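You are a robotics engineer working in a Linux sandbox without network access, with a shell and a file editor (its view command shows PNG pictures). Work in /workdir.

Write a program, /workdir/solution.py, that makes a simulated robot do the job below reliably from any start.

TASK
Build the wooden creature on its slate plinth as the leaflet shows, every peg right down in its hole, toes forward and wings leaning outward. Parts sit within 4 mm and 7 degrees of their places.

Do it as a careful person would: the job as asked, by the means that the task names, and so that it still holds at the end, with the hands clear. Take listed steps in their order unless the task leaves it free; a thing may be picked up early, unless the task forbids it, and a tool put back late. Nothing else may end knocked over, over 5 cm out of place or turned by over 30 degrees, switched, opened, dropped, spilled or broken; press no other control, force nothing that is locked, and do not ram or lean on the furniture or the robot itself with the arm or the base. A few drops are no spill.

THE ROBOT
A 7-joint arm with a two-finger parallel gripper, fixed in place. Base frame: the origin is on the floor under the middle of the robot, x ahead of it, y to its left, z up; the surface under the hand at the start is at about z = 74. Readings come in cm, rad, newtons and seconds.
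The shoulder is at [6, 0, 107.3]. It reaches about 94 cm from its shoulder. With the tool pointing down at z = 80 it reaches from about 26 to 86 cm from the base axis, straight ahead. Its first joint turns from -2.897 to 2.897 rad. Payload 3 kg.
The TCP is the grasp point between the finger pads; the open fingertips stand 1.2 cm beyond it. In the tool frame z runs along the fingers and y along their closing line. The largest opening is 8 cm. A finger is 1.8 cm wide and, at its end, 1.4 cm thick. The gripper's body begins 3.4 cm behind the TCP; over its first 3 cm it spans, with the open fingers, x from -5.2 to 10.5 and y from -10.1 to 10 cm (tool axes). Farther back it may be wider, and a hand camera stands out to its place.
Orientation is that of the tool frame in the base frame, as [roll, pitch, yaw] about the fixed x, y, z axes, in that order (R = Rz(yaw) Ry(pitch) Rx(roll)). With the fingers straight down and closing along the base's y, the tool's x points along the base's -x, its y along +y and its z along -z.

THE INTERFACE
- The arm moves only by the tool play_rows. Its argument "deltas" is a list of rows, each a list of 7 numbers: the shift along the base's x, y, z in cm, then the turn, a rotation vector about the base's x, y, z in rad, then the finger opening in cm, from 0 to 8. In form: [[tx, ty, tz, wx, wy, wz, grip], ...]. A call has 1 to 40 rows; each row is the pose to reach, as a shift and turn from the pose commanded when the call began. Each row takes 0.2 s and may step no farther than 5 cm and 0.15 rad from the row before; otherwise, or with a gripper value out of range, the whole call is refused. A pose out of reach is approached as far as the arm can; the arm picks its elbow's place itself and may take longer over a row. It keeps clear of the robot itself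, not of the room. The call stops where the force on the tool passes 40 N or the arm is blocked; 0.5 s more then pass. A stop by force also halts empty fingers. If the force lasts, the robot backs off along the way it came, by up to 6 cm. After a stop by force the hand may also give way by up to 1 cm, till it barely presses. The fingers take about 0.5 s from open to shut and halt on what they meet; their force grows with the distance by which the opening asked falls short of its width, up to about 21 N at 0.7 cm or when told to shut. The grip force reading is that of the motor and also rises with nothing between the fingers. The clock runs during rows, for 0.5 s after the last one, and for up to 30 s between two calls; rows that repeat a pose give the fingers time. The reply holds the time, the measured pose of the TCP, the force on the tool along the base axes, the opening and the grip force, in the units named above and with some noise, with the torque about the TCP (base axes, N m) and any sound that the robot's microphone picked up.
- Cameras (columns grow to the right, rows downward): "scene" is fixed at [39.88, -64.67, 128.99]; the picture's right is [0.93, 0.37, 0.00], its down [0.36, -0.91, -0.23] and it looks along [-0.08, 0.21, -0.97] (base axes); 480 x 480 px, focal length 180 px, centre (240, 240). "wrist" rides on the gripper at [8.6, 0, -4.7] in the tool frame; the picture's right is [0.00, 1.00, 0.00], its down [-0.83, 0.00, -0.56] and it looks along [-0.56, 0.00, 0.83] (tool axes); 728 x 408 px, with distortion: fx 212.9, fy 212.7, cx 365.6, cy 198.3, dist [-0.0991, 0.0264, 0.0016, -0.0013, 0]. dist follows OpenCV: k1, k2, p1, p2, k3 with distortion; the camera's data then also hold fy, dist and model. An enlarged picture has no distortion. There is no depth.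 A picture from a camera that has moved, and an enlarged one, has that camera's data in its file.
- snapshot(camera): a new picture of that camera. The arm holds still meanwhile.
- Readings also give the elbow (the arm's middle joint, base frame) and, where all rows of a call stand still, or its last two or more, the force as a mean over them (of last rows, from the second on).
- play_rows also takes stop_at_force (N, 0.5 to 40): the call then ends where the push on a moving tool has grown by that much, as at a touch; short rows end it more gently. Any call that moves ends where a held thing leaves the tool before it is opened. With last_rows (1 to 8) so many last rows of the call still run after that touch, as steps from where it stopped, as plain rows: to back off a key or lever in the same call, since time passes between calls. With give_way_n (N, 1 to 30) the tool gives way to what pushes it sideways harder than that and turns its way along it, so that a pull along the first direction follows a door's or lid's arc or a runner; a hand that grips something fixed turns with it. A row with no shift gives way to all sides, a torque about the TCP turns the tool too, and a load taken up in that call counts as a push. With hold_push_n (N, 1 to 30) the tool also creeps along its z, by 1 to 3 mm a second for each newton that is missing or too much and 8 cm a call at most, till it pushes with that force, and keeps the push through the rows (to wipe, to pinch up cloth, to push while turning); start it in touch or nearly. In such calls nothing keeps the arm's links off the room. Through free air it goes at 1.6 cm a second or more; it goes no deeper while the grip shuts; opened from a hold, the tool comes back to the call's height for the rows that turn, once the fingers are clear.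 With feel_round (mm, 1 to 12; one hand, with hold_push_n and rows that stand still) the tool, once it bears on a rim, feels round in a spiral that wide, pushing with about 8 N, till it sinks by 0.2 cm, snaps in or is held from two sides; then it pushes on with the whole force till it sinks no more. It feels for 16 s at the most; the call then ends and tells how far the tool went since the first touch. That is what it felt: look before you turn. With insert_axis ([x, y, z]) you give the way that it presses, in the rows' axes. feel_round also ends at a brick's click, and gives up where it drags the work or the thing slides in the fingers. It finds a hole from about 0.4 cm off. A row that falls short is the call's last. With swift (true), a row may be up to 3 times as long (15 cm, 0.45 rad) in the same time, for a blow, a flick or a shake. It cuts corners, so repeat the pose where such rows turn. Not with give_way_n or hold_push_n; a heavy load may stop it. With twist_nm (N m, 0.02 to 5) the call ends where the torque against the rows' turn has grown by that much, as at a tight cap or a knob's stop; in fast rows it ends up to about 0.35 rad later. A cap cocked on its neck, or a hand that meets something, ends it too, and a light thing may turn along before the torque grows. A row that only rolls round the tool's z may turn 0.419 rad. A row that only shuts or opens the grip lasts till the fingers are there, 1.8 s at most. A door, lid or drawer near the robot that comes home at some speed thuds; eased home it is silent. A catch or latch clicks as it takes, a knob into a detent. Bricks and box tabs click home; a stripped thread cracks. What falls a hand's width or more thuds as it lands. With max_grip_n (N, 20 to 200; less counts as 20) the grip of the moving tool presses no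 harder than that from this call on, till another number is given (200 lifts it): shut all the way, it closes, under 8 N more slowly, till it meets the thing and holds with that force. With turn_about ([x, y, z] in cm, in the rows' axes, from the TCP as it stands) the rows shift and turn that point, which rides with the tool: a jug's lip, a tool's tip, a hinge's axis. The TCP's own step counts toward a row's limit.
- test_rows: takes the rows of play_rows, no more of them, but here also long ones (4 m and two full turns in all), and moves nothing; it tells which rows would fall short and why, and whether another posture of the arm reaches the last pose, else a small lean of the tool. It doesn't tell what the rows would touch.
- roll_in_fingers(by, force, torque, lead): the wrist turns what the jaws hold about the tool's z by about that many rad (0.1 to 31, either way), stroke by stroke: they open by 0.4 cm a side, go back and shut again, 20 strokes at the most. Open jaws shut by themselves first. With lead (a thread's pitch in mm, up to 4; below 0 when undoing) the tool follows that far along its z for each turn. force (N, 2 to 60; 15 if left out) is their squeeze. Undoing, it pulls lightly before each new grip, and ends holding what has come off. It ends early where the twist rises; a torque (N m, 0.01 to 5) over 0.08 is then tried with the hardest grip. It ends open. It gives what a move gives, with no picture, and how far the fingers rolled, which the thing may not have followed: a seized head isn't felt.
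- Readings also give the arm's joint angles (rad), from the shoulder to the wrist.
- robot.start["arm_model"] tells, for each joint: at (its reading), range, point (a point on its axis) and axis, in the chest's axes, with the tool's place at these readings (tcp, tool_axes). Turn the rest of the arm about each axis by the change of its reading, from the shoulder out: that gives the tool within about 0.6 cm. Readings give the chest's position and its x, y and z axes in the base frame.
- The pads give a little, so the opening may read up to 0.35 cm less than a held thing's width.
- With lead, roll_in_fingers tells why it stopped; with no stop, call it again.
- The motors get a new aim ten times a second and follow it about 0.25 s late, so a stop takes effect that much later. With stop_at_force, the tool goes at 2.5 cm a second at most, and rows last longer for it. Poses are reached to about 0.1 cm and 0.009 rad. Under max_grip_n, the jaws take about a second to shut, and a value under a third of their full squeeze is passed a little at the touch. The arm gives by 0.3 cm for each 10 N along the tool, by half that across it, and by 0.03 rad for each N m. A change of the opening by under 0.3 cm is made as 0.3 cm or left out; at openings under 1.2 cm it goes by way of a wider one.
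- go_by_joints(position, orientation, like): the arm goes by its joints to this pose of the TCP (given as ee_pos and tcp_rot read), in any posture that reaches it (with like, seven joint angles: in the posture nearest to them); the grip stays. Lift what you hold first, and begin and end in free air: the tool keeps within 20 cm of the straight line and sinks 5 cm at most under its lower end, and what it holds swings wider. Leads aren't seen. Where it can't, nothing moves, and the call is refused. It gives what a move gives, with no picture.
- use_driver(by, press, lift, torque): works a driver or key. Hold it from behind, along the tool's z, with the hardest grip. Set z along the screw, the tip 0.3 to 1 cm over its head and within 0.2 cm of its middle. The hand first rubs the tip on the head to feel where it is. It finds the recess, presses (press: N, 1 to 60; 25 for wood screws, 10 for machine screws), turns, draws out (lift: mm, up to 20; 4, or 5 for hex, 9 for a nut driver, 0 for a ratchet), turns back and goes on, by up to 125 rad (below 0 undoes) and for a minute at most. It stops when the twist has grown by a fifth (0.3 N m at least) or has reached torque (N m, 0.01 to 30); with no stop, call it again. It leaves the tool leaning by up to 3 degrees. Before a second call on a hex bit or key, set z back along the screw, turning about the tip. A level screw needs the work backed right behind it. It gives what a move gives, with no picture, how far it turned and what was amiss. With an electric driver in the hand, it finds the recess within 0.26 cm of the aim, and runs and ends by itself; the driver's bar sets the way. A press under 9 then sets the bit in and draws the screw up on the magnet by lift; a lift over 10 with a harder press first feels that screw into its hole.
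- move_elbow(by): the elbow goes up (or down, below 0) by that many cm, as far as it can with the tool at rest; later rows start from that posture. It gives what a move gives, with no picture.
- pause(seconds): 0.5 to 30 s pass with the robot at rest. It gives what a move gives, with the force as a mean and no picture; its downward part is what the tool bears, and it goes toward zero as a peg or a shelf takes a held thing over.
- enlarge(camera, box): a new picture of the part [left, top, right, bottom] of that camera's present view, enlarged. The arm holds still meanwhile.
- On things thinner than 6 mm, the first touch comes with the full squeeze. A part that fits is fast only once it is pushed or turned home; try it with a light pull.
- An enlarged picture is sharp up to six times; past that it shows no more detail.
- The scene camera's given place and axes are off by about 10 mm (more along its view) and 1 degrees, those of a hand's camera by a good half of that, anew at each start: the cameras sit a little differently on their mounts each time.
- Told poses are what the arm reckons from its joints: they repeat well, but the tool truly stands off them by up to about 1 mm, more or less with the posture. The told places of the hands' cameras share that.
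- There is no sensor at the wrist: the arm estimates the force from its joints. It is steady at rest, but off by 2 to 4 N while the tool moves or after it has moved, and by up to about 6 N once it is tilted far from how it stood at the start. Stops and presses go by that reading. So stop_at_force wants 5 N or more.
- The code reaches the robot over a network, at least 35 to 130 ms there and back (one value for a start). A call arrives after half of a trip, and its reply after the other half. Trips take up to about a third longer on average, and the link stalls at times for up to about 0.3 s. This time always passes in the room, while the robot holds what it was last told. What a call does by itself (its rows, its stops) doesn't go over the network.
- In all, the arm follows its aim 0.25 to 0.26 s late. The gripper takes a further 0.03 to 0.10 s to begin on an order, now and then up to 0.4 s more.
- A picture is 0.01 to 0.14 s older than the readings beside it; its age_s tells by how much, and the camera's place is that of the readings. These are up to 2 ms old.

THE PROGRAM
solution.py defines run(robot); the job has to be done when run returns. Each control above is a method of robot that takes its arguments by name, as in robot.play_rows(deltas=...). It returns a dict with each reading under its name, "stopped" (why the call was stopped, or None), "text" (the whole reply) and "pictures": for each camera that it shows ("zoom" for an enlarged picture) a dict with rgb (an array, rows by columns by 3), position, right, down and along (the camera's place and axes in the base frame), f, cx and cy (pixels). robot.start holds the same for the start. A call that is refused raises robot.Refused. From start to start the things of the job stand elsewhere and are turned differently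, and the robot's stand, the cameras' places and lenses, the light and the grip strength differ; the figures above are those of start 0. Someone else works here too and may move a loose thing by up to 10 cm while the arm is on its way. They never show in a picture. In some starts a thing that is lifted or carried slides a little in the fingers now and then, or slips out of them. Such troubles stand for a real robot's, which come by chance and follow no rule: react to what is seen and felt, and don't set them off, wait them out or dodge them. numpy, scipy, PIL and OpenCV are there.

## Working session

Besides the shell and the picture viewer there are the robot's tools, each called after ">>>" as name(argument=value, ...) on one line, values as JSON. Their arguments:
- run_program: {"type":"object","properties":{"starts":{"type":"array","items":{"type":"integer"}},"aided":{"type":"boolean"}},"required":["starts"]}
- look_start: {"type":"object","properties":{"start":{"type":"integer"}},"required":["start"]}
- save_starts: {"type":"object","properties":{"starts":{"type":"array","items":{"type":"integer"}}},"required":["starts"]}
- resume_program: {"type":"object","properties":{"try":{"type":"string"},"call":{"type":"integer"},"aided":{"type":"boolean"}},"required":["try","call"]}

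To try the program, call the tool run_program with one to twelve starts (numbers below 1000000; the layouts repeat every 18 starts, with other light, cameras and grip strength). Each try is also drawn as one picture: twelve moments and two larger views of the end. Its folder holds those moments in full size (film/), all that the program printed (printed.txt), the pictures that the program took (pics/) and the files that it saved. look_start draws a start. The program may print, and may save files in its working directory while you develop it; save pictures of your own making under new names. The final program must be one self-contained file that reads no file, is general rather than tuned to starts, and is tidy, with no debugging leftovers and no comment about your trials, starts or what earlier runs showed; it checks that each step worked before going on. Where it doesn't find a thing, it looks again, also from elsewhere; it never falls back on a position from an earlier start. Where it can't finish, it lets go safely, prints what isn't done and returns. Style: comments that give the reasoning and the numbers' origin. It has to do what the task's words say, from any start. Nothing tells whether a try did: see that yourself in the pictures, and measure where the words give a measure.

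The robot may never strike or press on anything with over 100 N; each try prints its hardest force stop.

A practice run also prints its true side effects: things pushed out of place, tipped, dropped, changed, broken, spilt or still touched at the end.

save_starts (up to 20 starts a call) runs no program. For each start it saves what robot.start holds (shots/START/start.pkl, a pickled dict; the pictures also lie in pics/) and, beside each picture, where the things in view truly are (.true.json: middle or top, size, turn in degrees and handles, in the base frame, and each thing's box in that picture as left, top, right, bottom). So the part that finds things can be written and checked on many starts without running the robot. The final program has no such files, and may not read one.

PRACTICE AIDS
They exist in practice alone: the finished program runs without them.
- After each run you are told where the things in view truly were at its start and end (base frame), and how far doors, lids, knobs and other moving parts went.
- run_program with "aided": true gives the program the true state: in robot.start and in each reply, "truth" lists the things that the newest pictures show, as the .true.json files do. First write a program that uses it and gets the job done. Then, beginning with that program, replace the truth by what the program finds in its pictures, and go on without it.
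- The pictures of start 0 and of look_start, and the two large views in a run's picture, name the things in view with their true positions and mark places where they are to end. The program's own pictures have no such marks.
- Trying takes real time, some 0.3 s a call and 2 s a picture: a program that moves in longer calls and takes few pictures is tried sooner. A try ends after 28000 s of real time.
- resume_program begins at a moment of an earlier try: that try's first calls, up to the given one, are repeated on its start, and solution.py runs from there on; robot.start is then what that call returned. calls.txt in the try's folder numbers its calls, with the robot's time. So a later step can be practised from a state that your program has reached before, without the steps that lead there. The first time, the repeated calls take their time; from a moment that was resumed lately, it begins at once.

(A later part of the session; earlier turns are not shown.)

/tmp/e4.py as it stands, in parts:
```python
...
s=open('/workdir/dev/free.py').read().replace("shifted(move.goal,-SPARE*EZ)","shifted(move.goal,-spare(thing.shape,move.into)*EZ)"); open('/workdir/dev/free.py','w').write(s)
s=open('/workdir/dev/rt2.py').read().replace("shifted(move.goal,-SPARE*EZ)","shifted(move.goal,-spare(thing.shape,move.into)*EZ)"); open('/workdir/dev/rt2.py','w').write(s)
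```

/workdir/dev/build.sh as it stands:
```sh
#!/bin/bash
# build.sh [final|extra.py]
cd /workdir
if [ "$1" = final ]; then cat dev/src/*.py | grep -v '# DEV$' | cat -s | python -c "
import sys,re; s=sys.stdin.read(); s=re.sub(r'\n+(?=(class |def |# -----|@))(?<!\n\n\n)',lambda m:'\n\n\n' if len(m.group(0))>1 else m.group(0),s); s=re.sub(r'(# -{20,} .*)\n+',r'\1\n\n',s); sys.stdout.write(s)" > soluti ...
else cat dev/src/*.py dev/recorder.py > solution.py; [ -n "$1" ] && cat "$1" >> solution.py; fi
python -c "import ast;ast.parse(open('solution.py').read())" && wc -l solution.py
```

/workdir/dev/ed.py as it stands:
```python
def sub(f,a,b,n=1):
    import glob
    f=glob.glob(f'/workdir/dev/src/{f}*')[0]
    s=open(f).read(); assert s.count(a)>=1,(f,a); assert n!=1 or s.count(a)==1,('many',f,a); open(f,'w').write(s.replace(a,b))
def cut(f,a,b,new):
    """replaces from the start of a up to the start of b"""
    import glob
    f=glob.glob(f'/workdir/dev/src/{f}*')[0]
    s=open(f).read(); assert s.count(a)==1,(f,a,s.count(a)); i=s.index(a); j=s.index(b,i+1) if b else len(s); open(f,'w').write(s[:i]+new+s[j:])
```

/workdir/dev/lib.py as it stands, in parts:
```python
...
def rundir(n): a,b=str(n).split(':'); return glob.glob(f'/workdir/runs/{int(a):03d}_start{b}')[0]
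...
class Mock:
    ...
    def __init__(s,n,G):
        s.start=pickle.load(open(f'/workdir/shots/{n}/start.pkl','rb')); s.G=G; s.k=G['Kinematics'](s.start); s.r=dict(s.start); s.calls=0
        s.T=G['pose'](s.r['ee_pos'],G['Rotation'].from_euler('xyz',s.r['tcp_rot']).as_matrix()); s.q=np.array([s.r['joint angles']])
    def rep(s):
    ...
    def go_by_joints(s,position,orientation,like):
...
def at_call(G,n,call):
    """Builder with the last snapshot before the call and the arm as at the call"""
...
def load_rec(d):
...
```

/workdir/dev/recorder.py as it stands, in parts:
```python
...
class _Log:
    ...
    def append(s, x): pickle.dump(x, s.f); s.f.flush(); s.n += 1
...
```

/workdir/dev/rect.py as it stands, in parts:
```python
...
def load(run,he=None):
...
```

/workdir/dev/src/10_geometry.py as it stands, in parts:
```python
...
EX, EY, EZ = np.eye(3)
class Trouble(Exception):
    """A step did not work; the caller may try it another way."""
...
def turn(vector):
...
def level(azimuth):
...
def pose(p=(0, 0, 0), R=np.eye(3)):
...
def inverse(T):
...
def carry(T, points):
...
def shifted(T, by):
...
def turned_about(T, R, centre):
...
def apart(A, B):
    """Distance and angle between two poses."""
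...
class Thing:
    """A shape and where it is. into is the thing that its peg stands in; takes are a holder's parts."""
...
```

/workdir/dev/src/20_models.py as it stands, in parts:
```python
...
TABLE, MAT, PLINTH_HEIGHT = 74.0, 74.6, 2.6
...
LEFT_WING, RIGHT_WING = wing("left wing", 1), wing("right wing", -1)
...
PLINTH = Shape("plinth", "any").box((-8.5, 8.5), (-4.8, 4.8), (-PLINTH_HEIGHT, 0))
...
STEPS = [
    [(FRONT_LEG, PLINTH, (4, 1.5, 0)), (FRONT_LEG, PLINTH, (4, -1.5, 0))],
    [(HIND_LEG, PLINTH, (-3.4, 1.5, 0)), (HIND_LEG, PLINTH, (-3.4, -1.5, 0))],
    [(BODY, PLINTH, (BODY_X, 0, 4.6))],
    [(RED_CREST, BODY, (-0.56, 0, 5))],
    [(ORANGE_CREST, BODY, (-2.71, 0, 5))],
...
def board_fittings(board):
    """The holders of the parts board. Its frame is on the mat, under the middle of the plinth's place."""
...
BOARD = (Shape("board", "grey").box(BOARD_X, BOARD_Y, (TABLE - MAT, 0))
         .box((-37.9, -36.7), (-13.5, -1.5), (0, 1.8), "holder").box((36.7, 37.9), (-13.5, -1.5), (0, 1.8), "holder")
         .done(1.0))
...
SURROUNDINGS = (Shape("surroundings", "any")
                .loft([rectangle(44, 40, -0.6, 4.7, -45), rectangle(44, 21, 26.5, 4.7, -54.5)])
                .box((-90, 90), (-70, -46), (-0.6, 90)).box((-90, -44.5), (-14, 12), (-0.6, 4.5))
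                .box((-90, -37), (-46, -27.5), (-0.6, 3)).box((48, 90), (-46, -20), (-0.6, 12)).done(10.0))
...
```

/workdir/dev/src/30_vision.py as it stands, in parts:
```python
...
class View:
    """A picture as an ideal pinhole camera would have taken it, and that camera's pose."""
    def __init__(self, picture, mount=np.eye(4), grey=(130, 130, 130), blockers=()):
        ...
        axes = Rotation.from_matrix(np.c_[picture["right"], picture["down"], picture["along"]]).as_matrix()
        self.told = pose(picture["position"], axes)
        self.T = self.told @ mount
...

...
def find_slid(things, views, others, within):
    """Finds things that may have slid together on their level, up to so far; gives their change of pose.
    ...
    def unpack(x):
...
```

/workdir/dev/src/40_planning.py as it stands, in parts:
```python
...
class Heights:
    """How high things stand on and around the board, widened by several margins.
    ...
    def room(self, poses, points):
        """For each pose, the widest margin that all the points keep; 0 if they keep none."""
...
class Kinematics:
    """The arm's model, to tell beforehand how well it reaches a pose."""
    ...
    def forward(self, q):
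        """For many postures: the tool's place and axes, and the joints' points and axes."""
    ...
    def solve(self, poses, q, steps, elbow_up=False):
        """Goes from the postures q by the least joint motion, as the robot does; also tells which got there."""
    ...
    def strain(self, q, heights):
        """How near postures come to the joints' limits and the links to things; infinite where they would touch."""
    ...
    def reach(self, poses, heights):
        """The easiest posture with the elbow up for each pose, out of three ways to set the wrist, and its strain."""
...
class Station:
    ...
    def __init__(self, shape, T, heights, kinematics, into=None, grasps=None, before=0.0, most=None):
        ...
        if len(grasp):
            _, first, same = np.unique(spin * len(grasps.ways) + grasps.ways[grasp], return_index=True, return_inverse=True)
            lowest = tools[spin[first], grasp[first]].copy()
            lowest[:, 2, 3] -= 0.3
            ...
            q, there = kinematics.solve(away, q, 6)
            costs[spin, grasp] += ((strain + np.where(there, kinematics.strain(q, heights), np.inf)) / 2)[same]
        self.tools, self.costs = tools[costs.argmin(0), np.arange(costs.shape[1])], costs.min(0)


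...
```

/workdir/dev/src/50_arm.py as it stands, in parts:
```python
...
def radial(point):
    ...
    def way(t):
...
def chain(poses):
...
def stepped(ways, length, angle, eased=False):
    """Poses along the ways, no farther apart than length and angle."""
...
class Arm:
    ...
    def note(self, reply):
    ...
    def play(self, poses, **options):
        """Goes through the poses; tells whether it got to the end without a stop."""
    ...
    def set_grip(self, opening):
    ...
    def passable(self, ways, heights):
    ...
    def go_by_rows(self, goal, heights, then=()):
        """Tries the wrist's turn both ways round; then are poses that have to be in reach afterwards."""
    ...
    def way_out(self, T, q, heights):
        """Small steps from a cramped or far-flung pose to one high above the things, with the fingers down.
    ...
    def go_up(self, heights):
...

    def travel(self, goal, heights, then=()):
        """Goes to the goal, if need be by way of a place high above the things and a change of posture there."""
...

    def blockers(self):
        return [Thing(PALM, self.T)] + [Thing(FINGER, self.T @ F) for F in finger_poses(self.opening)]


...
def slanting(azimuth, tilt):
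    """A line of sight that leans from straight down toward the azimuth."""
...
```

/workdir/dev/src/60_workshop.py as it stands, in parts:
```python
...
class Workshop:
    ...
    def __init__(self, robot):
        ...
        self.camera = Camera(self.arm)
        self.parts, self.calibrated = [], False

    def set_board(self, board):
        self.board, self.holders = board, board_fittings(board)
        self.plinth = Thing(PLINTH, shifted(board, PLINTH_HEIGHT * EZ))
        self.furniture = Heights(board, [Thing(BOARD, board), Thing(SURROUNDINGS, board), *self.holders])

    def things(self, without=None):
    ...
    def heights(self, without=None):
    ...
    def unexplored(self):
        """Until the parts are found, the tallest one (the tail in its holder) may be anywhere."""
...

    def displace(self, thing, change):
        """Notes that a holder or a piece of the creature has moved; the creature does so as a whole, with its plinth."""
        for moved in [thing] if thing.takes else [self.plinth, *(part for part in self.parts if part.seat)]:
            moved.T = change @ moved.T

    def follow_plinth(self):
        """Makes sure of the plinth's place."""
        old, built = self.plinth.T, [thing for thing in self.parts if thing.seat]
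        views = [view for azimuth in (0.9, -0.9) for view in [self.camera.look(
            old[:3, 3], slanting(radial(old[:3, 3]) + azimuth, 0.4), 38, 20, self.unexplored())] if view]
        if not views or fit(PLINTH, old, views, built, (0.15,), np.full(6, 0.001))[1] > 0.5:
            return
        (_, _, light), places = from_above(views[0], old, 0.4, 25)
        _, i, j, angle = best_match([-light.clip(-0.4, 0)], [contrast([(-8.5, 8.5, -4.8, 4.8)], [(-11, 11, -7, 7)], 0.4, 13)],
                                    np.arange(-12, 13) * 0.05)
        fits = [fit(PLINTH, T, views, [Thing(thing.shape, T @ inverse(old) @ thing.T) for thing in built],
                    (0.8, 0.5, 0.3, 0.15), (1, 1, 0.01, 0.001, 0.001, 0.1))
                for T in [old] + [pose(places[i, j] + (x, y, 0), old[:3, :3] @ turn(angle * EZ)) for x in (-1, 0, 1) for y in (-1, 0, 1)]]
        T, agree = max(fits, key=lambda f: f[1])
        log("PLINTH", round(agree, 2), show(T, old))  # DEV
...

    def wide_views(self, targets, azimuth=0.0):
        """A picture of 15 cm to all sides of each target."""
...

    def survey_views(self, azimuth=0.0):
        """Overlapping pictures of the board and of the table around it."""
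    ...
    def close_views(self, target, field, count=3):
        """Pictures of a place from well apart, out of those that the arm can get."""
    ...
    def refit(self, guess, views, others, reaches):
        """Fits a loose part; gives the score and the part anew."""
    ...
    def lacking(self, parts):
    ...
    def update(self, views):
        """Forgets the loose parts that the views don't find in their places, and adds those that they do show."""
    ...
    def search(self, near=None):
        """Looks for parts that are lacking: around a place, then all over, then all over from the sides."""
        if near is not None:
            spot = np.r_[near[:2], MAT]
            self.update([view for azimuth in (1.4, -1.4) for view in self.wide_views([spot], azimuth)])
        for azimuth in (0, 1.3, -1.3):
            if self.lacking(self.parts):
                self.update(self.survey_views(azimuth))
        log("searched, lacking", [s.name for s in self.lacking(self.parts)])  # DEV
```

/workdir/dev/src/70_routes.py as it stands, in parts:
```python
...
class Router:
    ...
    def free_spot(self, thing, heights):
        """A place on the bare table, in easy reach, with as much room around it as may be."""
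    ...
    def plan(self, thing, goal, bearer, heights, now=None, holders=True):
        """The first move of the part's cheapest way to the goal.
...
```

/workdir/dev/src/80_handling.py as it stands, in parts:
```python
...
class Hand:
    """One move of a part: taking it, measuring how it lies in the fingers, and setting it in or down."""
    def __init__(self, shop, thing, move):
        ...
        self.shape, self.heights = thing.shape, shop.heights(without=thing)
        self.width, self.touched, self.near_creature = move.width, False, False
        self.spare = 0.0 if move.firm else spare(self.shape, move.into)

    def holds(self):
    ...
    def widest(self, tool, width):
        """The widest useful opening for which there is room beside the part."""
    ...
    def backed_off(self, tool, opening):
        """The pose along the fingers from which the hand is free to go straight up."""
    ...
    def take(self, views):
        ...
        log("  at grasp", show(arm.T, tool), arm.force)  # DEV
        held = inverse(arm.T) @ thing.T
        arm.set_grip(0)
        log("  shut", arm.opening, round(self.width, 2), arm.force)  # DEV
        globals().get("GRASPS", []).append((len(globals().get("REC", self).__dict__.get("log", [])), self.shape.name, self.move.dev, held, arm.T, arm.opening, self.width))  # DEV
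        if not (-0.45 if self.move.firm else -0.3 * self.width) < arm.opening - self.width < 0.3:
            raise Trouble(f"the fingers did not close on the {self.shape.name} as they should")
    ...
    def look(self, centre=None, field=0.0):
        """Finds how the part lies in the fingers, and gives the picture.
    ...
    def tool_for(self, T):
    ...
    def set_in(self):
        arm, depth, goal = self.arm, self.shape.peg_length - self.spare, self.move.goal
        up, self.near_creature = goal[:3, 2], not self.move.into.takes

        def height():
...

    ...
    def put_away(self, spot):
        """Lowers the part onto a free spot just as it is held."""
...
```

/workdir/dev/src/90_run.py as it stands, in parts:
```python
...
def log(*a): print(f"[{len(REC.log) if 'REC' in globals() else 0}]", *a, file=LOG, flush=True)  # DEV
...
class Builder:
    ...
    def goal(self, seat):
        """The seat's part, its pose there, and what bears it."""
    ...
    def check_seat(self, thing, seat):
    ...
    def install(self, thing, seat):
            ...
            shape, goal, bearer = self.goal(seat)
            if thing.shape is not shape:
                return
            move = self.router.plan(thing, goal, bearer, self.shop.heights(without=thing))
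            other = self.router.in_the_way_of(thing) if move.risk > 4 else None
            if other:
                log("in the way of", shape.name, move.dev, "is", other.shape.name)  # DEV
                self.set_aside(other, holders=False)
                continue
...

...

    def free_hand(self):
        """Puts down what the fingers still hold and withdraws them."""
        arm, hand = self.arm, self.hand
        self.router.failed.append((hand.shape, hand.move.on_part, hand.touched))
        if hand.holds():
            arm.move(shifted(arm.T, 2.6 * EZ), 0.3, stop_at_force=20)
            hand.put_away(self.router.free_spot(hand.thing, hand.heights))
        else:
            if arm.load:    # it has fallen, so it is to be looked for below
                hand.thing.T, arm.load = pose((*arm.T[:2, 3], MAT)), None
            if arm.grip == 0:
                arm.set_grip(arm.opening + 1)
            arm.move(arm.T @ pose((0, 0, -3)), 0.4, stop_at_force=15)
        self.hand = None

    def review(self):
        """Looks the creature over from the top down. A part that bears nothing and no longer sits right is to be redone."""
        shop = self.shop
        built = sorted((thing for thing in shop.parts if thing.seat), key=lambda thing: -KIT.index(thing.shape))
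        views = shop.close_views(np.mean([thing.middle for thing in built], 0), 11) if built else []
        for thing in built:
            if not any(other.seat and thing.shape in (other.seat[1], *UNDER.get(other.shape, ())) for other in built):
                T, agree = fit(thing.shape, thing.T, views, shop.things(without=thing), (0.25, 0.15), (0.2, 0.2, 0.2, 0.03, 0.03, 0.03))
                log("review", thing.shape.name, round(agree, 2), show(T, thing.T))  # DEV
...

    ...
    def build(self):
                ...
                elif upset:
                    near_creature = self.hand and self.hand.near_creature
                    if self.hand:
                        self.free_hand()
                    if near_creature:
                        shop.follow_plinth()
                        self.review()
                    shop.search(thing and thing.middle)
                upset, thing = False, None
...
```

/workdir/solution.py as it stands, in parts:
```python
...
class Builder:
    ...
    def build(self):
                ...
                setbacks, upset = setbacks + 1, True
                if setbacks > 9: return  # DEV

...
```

```bash
cd /workdir/dev; cat > e1.py <<'E'
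from ed import *
sub('60','''        self.parts, self.calibrated = [], False

    def set_board(self, board):
        self.board, self.holders = board, board_fittings(board)
        self.plinth = Thing(PLINTH, shifted(board, PLINTH_HEIGHT * EZ))
        self.furniture = Heights(board, [Thing(BOARD, board), Thing(SURROUNDINGS, board), *self.holders])
''','''        self.parts, self.calibrated, self.shaken = [], False, False

    def set_board(self, board):
        self.board, self.holders, self.surroundings = board, board_fittings(board), Thing(SURROUNDINGS, board)
        self.plinth = Thing(PLINTH, shifted(board, PLINTH_HEIGHT * EZ))
        self.move_board(np.eye(4))

    def move_board(self, change):
        """Notes that the board has moved, with its holders and what stands in them."""
        self.board = change @ self.board
        for holder, moved in zip(self.holders, board_fittings(self.board)):
            holder.T = moved.T
        for part in self.parts:
            part.T = change @ part.T if part.into in self.holders else part.T
        self.furniture = Heights(self.board, [Thing(BOARD, self.board), self.surroundings, *self.holders])

    def creature(self):
        return [self.plinth, *(part for part in self.parts if part.seat)]
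''')
cut('60','    def displace(self, thing, change):','    def wide_views','''    def displace(self, thing, change):
        """Notes that a holder or a piece of the creature has moved; the creature does so as a whole, with its plinth."""
        for moved in [thing] if thing.takes else self.creature():
            moved.T = change @ moved.T

    def follow(self):
        """Finds the creature and the board anew, for both stand loose. If one has slid, the parts may have, too."""
        target = self.plinth.T[:3, 3]
        views = [view for azimuth in (0.9, -0.9) for view in [self.camera.look(
            target, slanting(radial(target) + azimuth, 0.4), 38, 20, self.unexplored())] if view]
        for things, others, within in ((self.creature(), [], 10), ([Thing(BOARD, self.board), *self.holders], self.creature(), 6)):
            change = find_slid(things, views, others, within) if views else np.eye(4)
            corners = carry(things[0].T, things[0].shape.corners)
            log("FOLLOW", things[0].shape.name, np.linalg.norm(carry(change, corners) - corners, axis=1).max().round(2))  # DEV
            if np.linalg.norm(carry(change, corners) - corners, axis=1).max() > 0.4:       # less may be the error of far views
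                self.shaken = True
                self.displace(self.plinth, change) if things[0] is self.plinth else self.move_board(change)

''')
sub('60','''        if near is not None:
            spot''','''        if near is not None and not self.shaken:
            spot''')
sub('60','''            if self.lacking(self.parts):
                self.update(self.survey_views(azimuth))
''','''            if self.shaken or self.lacking(self.parts):
                self.update(self.survey_views(azimuth))
                self.shaken = False
''')
sub('80',"self.width, self.touched, self.near_creature = move.width, False, False","self.width, self.touched = move.width, False")
sub('80',"        up, self.near_creature = goal[:3, 2], not self.move.into.takes\n","        up = goal[:3, 2]\n")
sub('80','''        held = inverse(arm.T) @ thing.T
        arm.set_grip(0)
''','''        held, before = inverse(arm.T) @ thing.T, arm.T
        arm.set_grip(0)
''')
sub('80','''        if not (-0.45 if self.move.firm''','''        if arm.stopped or thing.into and apart(arm.T, before)[0] > 0.3:     # as a rule, the tool gives by under 0.2 cm
            raise Trouble(f"the hand was jolted as it closed on the {self.shape.name}")
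        if not (-0.45 if self.move.firm''')
cut('90','    def free_hand(self):','    def review','''    def free_hand(self):
        """Puts down what the fingers still hold and withdraws them."""
        arm, hand, thing = self.arm, self.hand, self.hand.thing
        self.router.failed.append((hand.shape, hand.move.on_part, hand.touched))
        if hand.holds():
            arm.move(shifted(arm.T, 2.6 * EZ), 0.3, stop_at_force=20)
            hand.put_away(self.router.free_spot(thing, hand.heights))
        else:
            if arm.load and hand.move.into and apart(arm.T @ arm.load.T, hand.move.goal)[0] < 4:
                # It may have dropped into its hole; the next look will tell.
                thing.T, thing.into = hand.move.goal, hand.move.into
            elif arm.load:      # it has fallen, so it is to be looked for below
                thing.T = pose((*arm.T[:2, 3], MAT))
            arm.load = None
            if arm.grip == 0:
                arm.set_grip(arm.opening + 1)
            arm.move(arm.T @ pose((0, 0, -3)), 0.4, stop_at_force=15)
        self.hand = None

''')
sub('90','''        views = shop.close_views(np.mean([thing.middle for thing in built], 0), 11) if built else []
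''','''        views = shop.close_views(np.mean([thing.middle for thing in built], 0), 11) if built else []
        if shop.shaken and views:
            shop.displace(shop.plinth, find_slid(shop.creature(), views, [], 0.6))
''')
sub('90','''                    near_creature = self.hand and self.hand.near_creature
                    if self.hand:
                        self.free_hand()
                    if near_creature:
                        shop.follow_plinth()
                        self.review()
''','''                    if self.hand:
                        self.free_hand()
                    shop.follow()
                    self.review()
''')
sub('90','''            if thing.shape is not shape:
                return
''','''            if thing.shape is not shape:
                return
            if thing.into is bearer and apart(thing.T, goal)[0] < 0.2:
                self.check_seat(thing, seat)
                if thing.seat:
                    return
''')
E
PYTHONPATH=. python e1.py; sed -i 's/w.camera=G\[.Camera.\](w.arm); w.set_board/w.camera=G["Camera"](w.arm); w.parts=[]; w.shaken=False; w.set_board/' lib.py; grep -c "w.shaken" lib.py
grep -E '^\[(5[5-9][0-9]|6[0-3][0-9]|7[2-9][0-9]|105[0-9]|1060)\]' ../runs/032_start35/log.txt | grep -v elbow | cut -c1-160
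```

```text
2
[554] SEAT neck 3 0.91 ([-0.07, 0.06, 0.03], [0.009, 0.007, -0.011])
[566] inspect left wing 3 [('left wing', 0.97), ('right wing', 0.71)]
[566]   moved by ([-0.01, 0.06, -0.03], [-0.007, -0.0, 0.001]) [ 72.59 -15.45  74.89]
[566] MOVE left wing 12.6 p-1 w4.3 g1.4 t34/43 c1.3/1.2 holder
[570]   before grasp 0.99 ([-0.02, -0.03, -0.02], [0.001, -0.001, -0.004])
[573]   at grasp ([0.03, 0.01, 0.0], [-0.0, 0.004, 0.004]) [ 2.4 -0.5  0.1]
[574]   shut 4.14 4.26 [ 1.9 -2.4  0.2]
[576]   in hand 0.98 ([0.09, 0.03, -0.0], [0.018, -0.002, 0.002]) 4.14
[576]     by way out
[577]     by joints
[578] TROUBLE the arm did not get there (no way on)
[583]   opened 5.85 [ 2.2 -3.  -1.9]
[590]   forgets left wing [ 42.9 -22.1  77.2]
[590] searched, lacking []
[603] inspect left wing 3 [('left wing', 0.96), ('right wing', 0.72)]
[603]   moved by ([-0.02, -0.02, -0.04], [0.003, -0.002, -0.01]) [ 43.29 -21.47  74.29]
[603] MOVE left wing 12.3 p-1 w4.6 g2.7 t46/31 c0.6/0.3 holder
[610]   before grasp 0.99 ([0.03, -0.03, 0.02], [0.001, -0.001, -0.002])
[613]   at grasp ([-0.0, 0.01, 0.0], [0.0, 0.003, -0.0]) [ 3.9 -1.7 -0.5]
[614]   shut 4.1 4.58 [ 3.8 -1.7 -1.6]
[616]   in hand 0.18 ([0.01, 0.05, 0.02], [-0.029, 0.003, -0.025]) 4.1
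[616]   slid? 0.84 ([0.74, -0.04, -0.01], [0.046, 0.018, 0.233]) TAKEN
[616]     by way out
[617]     by joints
[618] TROUBLE the arm did not get there (no way on)
[623]   opened 5.89 [ 1.2 -2.4 -1. ]
[630]   forgets left wing [ 42.9 -22.1  77.8]
[630] searched, lacking []
[639] inspect left wing 3 [('left wing', 0.96), ('right wing', 0.7)]
[639]   moved by ([0.01, -0.05, -0.02], [-0.008, -0.001, -0.004]) [ 43.92 -22.31  74.29]
[639] MOVE left wing 12.9 p-1 w4.3 g1.0 t34/43 c2.0/1.2 holder
[721]     by way out
[724]     by joints
[728]     by way out
[731]     by joints
[734] inspect right wing 3 [('right wing', 0.83)]
[734]   moved by ([0.1, 0.12, 0.04], [0.027, 0.007, -0.046]) [81.43 44.84 75.16]
[734] MOVE right wing 10.9 p-1 w4.3 g0.9 t23/29 c0.8/0.6 table
[735]     by way out
[736]     by joints
[737] TROUBLE the arm did not get there (no way on)
[745] searched, lacking []
[749]     by way out
[752]     by joints
[756]     by way out
[759]     by joints
[762] inspect right wing 3 [('right wing', 0.76)]
[762]   moved by ([-0.02, -0.01, -0.08], [-0.004, -0.001, 0.015]) [81.5  44.88 75.2 ]
[762] MOVE right wing 11.2 p-1 w4.3 g1.0 t23/29 c1.4/0.4 table
[763]     by way out
[764]     by joints
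[765] TROUBLE the arm did not get there (no way on)
[772] searched, lacking []
[776]     by way out
[779]     by joints
[783]     by way out
[786]     by joints
[789] inspect right wing 3 [('right wing', 0.91)]
[789]   moved by ([-0.01, 0.05, 0.03], [-0.001, 0.001, 0.0]) [81.49 44.85 75.14]
[789] MOVE right wing 11.7 p-1 w4.3 g0.9 t23/29 c1.6/0.6 table
[790]     by way out
[791]     by joints
[792] TROUBLE the arm did not get there (no way on)
[1055]   at grasp ([0.01, -0.02, -0.05], [-0.001, -0.003, -0.0]) [ 1.8 -0.2 -1.7]
[1056]   shut 1.33 1.46 [ 3.2  0.  -1.2]
[1058]   in hand 0.75 ([-0.02, 0.0, -0.06], [-0.001, -0.009, 0.0]) 1.33
[1058]   slid? 0.77 ([0.03, 0.0, -0.11], [-0.001, -0.003, 0.001]) 
[1058]     by way out
[1059]     by joints
[1060]     REFUSED go_by_joints it found no way there; nothing moved
[1060] TROUBLE the arm can't change its posture
```

```bash
cd /workdir/dev; cat > v6.py <<'E'
from top import *
for d in sorted(glob.glob('/workdir/runs/032_start*')):
    L=load_rec(d); last=None; K=Kinematics(unpack(L[0][2]))
    for k,(n,kw,r) in enumerate(L):
        if n=='go_by_joints':
            if isinstance(r,str): print(d[-7:],k,'REFUSED',np.array(kw['like']).round(2),np.round(kw['position']),'from',np.round(last['joint angles'],2),np.round(last['ee_pos']))
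            else:
                e=np.array(r['joint angles'])-kw['like']
                if np.abs(e).max()>.35 or d.endswith('35') and k in(577,617,736,764,791): print(d[-7:],k,'like',np.array(kw['like']).round(2),'got',np.round(r['joint angles'],2),np.round(kw['position']),np.round(np.subtract(r['ee_pos'],kw['position']),1))
        if not isinstance(r,str) and r.get('joint angles') is not None: last=r
    print(d[-7:],sum(n=='go_by_joints' for n,_,_ in L))
print(K.low,K.high); print(load_rec(rundir('32:35'))[577][2]['text'][:600])
E
OMP_NUM_THREADS=1 python v6.py
```

```text
start19 816 like [-1.26 -0.01  1.07  2.02  0.01  0.93 -0.26] got [-0.81 -0.01  0.61  2.02  0.    0.93 -0.24] [ 64. -11. 111.] [-0.  0.  0.]
start19 5
start28 6
start32 11
start34 0
start35 577 like [ 0.53 -0.04 -0.81  2.08  0.01  0.82 -0.41] got [ 0.27 -0.03 -0.55  2.08  0.03  0.82 -0.42] [ 63. -16. 111.] [-0.  0.  0.]
start35 617 like [ 0.14 -0.03 -0.43  2.06  0.03  0.91 -0.4 ] got [-0.1  -0.03 -0.18  2.06  0.04  0.91 -0.4 ] [ 62. -16. 111.] [-0. -0.  0.]
start35 736 like [ 0.46  0.11  0.08  1.86  0.    1.13 -0.25] got [ 0.57  0.12 -0.04  1.85  0.02  1.14 -0.26] [ 58.  31. 110.] [-0.  0. -0.]
start35 764 like [ 0.55  0.13 -0.01  1.83  0.    1.18 -3.39] got [ 0.53  0.13  0.01  1.83 -0.    1.19 -3.38] [ 57.  31. 110.] [ 0.  -0.1  0. ]
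start35 791 like [ 0.46  0.11  0.08  1.86  0.    1.13 -0.25] got [ 0.5   0.12  0.03  1.85  0.01  1.14 -0.25] [ 58.  31. 110.] [-0.  -0.   0.1]
start35 1059 REFUSED [ 0.36  0.18  0.08  1.72 -0.3   1.67 -0.56] [ 56.  17. 111.] from [ 2.43  0.49 -2.11  2.2   0.44  1.24  1.53] [ 49.  21. 111.]
start35 17
start42 5
[-2.862 -1.728 -2.862  0.45  -2.862 -0.576 -3.648] [2.862 1.728 2.862 3.037 2.862 3.124 2.077]
t: 749.4
ee_pos: [62.98, -16.18, 110.91]
tcp_rot: [-3.068, 0.258, -3.012]
wrist_force: [0.7, -0.2, -2.4]
ft_torque: [0.1, -0.09, -0.14]
opening: 4.14
gripper_force: 23.0
joint angles: [0.274, -0.03, -0.553, 2.079, 0.026, 0.82, -0.415]
elbow: [13.0, -2.5, 139.11]
chest position: [0.01, 0.02, 107.3]
chest axes: [[1.0, 0.0, 0.0], [0.0, 1.0, 0.0], [0.0, 0.0, 1.0]]
```

```bash
cd /workdir/dev; cat > v7.py <<'E'
from top import *
for call in (577,617,736,764):
    b=at_call(G,'32:35',call); w=b.shop; arm=w.arm; K=arm.kinematics; L=arm.robot.log
    print('==',call,arm.q)
    t=[t for t in w.parts if t.shape is (LEFT_WING if call<700 else RIGHT_WING)]
    if not t: continue
    t=t[0]
    V=[View(unpack(L[k][2])['pictures']['zoom'],w.camera.mount,w.camera.grey) for k in range(call-(12 if call>700 else 24),call-(1 if call>700 else 11)) if L[k][0]=='enlarge']
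    t.T=w.refit(t,V,w.things(without=t),(.3,.15))[1].T
    seat=[s for st in STEPS for s in st if s[0] is t.shape][0]; shape,goal,bearer=b.goal(seat); H=w.heights(without=t)
    m=b.router.plan(t,goal,bearer,H); print(m.dev); h=Hand(w,t,m)
    if call>700:
        tool=t.T@m.on_part; op=h.widest(tool,m.width); g=h.backed_off(tool,op); then=[tool]; H=w.heights()
    else:
        arm.load=Thing(t.shape,inverse(m.on_part)); then=[h.tool_for(m.goal)]; g=shifted(then[0],2.6*EZ)
    q0=K.reach([g],H)[0][0]; way,posture=arm.way_out(g,q0,H); print('goal q',q0,g[:3,3],'aloft',posture,way[-1][:3,3],len(way))
    for q in (posture,arm.q):
        out=[]
        for P in stepped(chain(way[::-1]+then),4,.25):
            (q,),(ok,)=K.solve(P[None],q[None],6); out.append((ok,K.strain(q[None],H)[0],q))
        print([ (int(o),round(s,1)) for o,s,_ in out][-9:],out[-1][2])
E
OMP_NUM_THREADS=1 python v7.py 2>&1 | sed 's/np.float64//g'
```

```text
== 577 [ 0.274 -0.03  -0.553  2.079  0.026  0.82  -0.415]
12.1 p-1 w4.3 g1.4 t34/44 c0.7/1.3 holder
goal q [-0.026  0.798 -0.159  1.6    2.258  0.021 -2.497] [ 74.914 -18.881  83.147] aloft [ 0.671 -0.005 -0.942  2.008  0.003  0.969 -0.427] [ 62.466 -15.698 111.312] 18
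[(1, (0.1)), (1, (0.1)), (1, (0.3)), (1, (0.4)), (1, (0.4)), (1, (0.6)), (1, (0.6)), (1, (0.6)), (1, (1.0))] [ 0.063  0.863 -0.27   1.592  2.293  0.089 -2.456]
[(1, (0.1)), (1, (0.1)), (1, (0.2)), (1, (0.6)), (1, (1.8)), (1, (1.7)), (1, (inf)), (1, (inf)), (1, (inf))] [-0.65   0.955  0.591  1.828  0.717 -0.469 -1.419]
== 617 [-0.105 -0.028 -0.183  2.059  0.044  0.911 -0.405]
11.1 p3 w4.2 g2.6 t39/38 c0.7/0.6 holder
goal q [-0.153  0.765  0.014  1.713  1.532 -0.018 -1.724] [ 74.927 -18.893  83.157] aloft [ 0.51  -0.03  -0.784  2.063 -0.     0.917 -0.315] [ 61.802 -15.691 110.234] 17
[(1, (0.1)), (1, (0.1)), (1, (0.1)), (1, (0.1)), (1, (0.1)), (1, (0.3)), (1, (0.7)), (1, (1.7)), (1, (0.8))] [-0.4    0.864  0.326  1.629  1.571 -0.178 -1.942]
[(1, (0.0)), (1, (0.0)), (1, (0.0)), (1, (0.0)), (1, (0.0)), (1, (1.6)), (1, (inf)), (1, (inf)), (1, (inf))] [-0.461  0.829  0.287  1.881  0.451 -0.235 -0.851]
== 736 [ 0.567  0.115 -0.037  1.854  0.016  1.138 -0.264]
10.8 p-1 w4.3 g0.9 t23/30 c0.7/0.6 table
goal q [ 0.515  1.297  0.034  0.844  0.105  0.611 -0.317] [79.245 44.082 78.384] aloft [ 0.477  0.106  0.058  1.865  0.004  1.128 -0.227] [ 57.426  30.552 110.159] 22
[(1, (0.0)), (1, (0.0)), (1, (0.0)), (1, (0.0)), (1, (0.0)), (1, (0.0)), (1, (0.0)), (1, (0.4)), (0, (3.4))] [ 0.526  1.584  0.029  0.53   0.089  0.785 -0.292]
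[(1, (0.0)), (1, (0.0)), (1, (0.0)), (1, (0.0)), (1, (0.0)), (1, (0.0)), (1, (0.0)), (1, (0.4)), (0, (inf))] [ 0.532  1.648 -0.02   0.53   0.133  0.871 -0.285]
== 764 [ 0.527  0.131  0.014  1.826 -0.005  1.189 -3.384]
10.9 p-1 w4.3 g0.9 t23/29 c0.8/0.6 table
goal q [ 0.514  1.304  0.037  0.829  0.108  0.622 -0.321] [79.273 44.132 78.358] aloft [ 0.463  0.113  0.074  1.858  0.001  1.13  -0.226] [ 57.551  30.651 110.082] 22
[(1, (0.0)), (1, (0.0)), (1, (0.0)), (1, (0.0)), (1, (0.0)), (1, (0.0)), (1, (0.0)), (1, (0.4)), (0, (inf))] [ 0.526  1.648  0.033  0.53   0.082  0.88  -0.284]
[(1, (0.0)), (1, (0.0)), (1, (0.0)), (1, (0.0)), (1, (0.0)), (1, (0.0)), (1, (0.0)), (1, (0.4)), (0, (inf))] [ 0.531  1.648 -0.02   0.53   0.138  0.879 -0.288]
```

```bash
cd /workdir/dev; cat > e1.py <<'E'
from ed import *
sub('40','''            _, first, same = np.unique(spin * len(grasps.ways) + grasps.ways[grasp], return_index=True, return_inverse=True)
''','''            # Grasps of one way are reached alike, but for the arm's last centimetres. The farthest stands for them all.
            far = np.linalg.norm(tools[spin, grasp, :3, 3] - Kinematics.SHOULDER, axis=1)
            spin, grasp, band = (values[np.argsort(-far)] for values in (spin, grasp, np.maximum(far, 80) // 0.4))
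            _, first, same = np.unique(np.c_[spin, grasps.ways[grasp], band], axis=0, return_index=True, return_inverse=True)
''')
sub('40',"np.inf)) / 2)[same]","np.inf)) / 2)[same.ravel()]")
cut('50','    def travel(self, goal','    def blockers','''    def go_by_joints(self, posture, T=None):
        """This may stray 20 cm sideways and 5 cm down, so it is done high up only."""
        if T is None:
            T = pose(*(values[0] for values in self.kinematics.forward(posture[None])[:2]))
        try:
            self.note(self.robot.go_by_joints(position=T[:3, 3].tolist(), like=posture.tolist(),
                                              orientation=Rotation.from_matrix(T[:3, :3]).as_euler("xyz").tolist()))
        except self.robot.Refused:
            return False
        return not self.stopped

    def way_in(self, way, heights, then):
        """The way, if the arm can follow it. It may be bent aside, to lead the wrist round its stretched posture."""
        axis, shares = level(radial(way[-1][:3, 3])), np.sin(np.linspace(0, 1.2, len(way)).clip(0, 1) * np.pi)
        for bend in (0, 0.3, -0.3, 0.6, -0.6):
            bent = [self.T] + [turned_about(T, turn(bend * share * axis), T[:3, 3]) for T, share in zip(way, shares)]
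            if (np.all(self.room(bent[1:], heights) >= np.minimum(self.room(way, heights), 1.5))
                    and self.passable(chain([*bent, *then]), heights)):
                log("    bend", bend)  # DEV
                return stepped(chain(bent), 2.5, 0.13)
        raise Trouble("the arm finds no way in")

    def travel(self, goal, heights, then=()):
        """Goes to the goal, if need be by way of a place high above the things and a change of posture there."""
        if self.go_by_rows(goal, heights, then):
            return
        log("    by way out")  # DEV
        way, posture = self.way_out(goal, self.kinematics.reach([goal], heights)[0][0], heights)
        self.go_up(heights)
        if self.go_by_rows(goal, heights, then):
            return
        way = way[::-1]
        if not self.go_by_rows(way[0], heights, [*way[1:], *then]):
            log("    by joints")  # DEV
            # With the upper arm upright and the hand 35 cm over the table, the shoulder can unwind without a swing.
            upright = [q * (1, 0, 1, 0, 0, 0, 1) + (0, 0, 0, 1.9, 0, 1.1, 0) for q in (self.q, posture)]
            if not (self.go_by_joints(posture, way[0]) or all(map(self.go_by_joints, upright)) and self.go_by_joints(posture, way[0])):
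                raise Trouble("the arm can't change its posture")
        if not self.play(self.way_in(way, heights, then)):
            raise Trouble(f"the arm was stopped on its way ({self.stopped})")

''')
E
PYTHONPATH=. python e1.py; cat >> v7.py <<'E'
    try: arm.way_in(way[::-1],H,then)
    except Trouble as e: print(e)
print(K.forward(np.array([[0,0,0,1.9,0,1.1,0]]))[:2])
E
OMP_NUM_THREADS=1 python v7.py 2>&1 | sed 's/np.float64//g'
```

```text
== 577 [ 0.274 -0.03  -0.553  2.079  0.026  0.82  -0.415]
12.1 p-1 w4.3 g1.4 t34/44 c0.7/1.3 holder
goal q [-0.026  0.798 -0.159  1.6    2.258  0.021 -2.497] [ 74.914 -18.881  83.147] aloft [ 0.671 -0.005 -0.942  2.008  0.003  0.969 -0.427] [ 62.466 -15.698 111.312] 18
[(1, (0.1)), (1, (0.1)), (1, (0.3)), (1, (0.4)), (1, (0.4)), (1, (0.6)), (1, (0.6)), (1, (0.6)), (1, (1.0))] [ 0.063  0.863 -0.27   1.592  2.293  0.089 -2.456]
[(1, (0.1)), (1, (0.1)), (1, (0.2)), (1, (0.6)), (1, (1.8)), (1, (1.7)), (1, (inf)), (1, (inf)), (1, (inf))] [-0.65   0.955  0.591  1.828  0.717 -0.469 -1.419]
[0]     bend 0.3
== 617 [-0.105 -0.028 -0.183  2.059  0.044  0.911 -0.405]
11.1 p3 w4.2 g2.6 t39/38 c0.7/0.6 holder
goal q [-0.153  0.765  0.014  1.713  1.532 -0.018 -1.724] [ 74.927 -18.893  83.157] aloft [ 0.51  -0.03  -0.784  2.063 -0.     0.917 -0.315] [ 61.802 -15.691 110.234] 17
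[(1, (0.1)), (1, (0.1)), (1, (0.1)), (1, (0.1)), (1, (0.1)), (1, (0.3)), (1, (0.7)), (1, (1.7)), (1, (0.8))] [-0.4    0.864  0.326  1.629  1.571 -0.178 -1.942]
[(1, (0.0)), (1, (0.0)), (1, (0.0)), (1, (0.0)), (1, (0.0)), (1, (1.6)), (1, (inf)), (1, (inf)), (1, (inf))] [-0.461  0.829  0.287  1.881  0.451 -0.235 -0.851]
[0]     bend 0.6
== 736 [ 0.567  0.115 -0.037  1.854  0.016  1.138 -0.264]
11.4 p-1 w4.3 g1.4 t35/40 c0.9/0.6 table
goal q [ 0.525  1.224  0.036  1.086  0.104  0.232 -3.338] [79.06  44.237 78.387] aloft [ 0.554  0.135 -0.013  1.818  0.002  1.189 -3.23 ] [ 57.353  30.956 110.141] 22
[(1, (0.2)), (1, (0.2)), (1, (0.2)), (1, (0.2)), (1, (0.2)), (1, (0.2)), (1, (0.2)), (1, (0.3)), (1, (0.8))] [ 0.539  1.395  0.018  0.826  0.111  0.322 -3.329]
[(1, (0.1)), (1, (0.1)), (1, (0.1)), (1, (0.1)), (1, (0.1)), (1, (0.1)), (1, (0.1)), (1, (0.1)), (1, (0.7))] [ 0.505  1.396  0.077  0.827 -0.001  0.32  -3.276]
[0]     bend 0
== 764 [ 0.527  0.131  0.014  1.826 -0.005  1.189 -3.384]
11.3 p-1 w4.3 g1.1 t34/40 c1.2/0.6 table
goal q [ 0.524  1.229  0.039  1.08   0.114  0.237 -3.348] [79.046 44.263 78.215] aloft [ 0.584  0.135 -0.045  1.82   0.006  1.186 -3.234] [ 57.341  30.957 110.056] 22
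[(1, (0.3)), (1, (0.2)), (1, (0.2)), (1, (0.2)), (1, (0.2)), (1, (0.2)), (1, (0.2)), (1, (0.3)), (1, (0.8))] [ 0.54   1.402  0.018  0.816  0.122  0.329 -3.338]
[(1, (0.2)), (1, (0.2)), (1, (0.2)), (1, (0.2)), (1, (0.2)), (1, (0.1)), (1, (0.1)), (1, (0.2)), (1, (0.8))] [ 0.525  1.402  0.043  0.817  0.076  0.327 -3.317]
[0]     bend 0
(array([[ 64.901,   0.016, 115.04 ]]), array([[[-0.99 , -0.   ,  0.141],
        [-0.   ,  1.   ,  0.   ],
        [-0.141,  0.   , -0.99 ]]]))
```

```bash
cd /workdir/dev; cat > e1.py <<'E'
from ed import *
sub('50','''            return False
        return not self.stopped
''','''            return False
        if self.stopped:
            raise Trouble(f"the arm was stopped as it changed its posture ({self.stopped})")
        return True
''')
sub('90',"setbacks > 9: return","setbacks > 13: return")
E
PYTHONPATH=. python e1.py; ./build.sh; python -m pyflakes ../solution.py 2>&1 | head
```

```text
2503 solution.py
python3.13: No module named pyflakes
```

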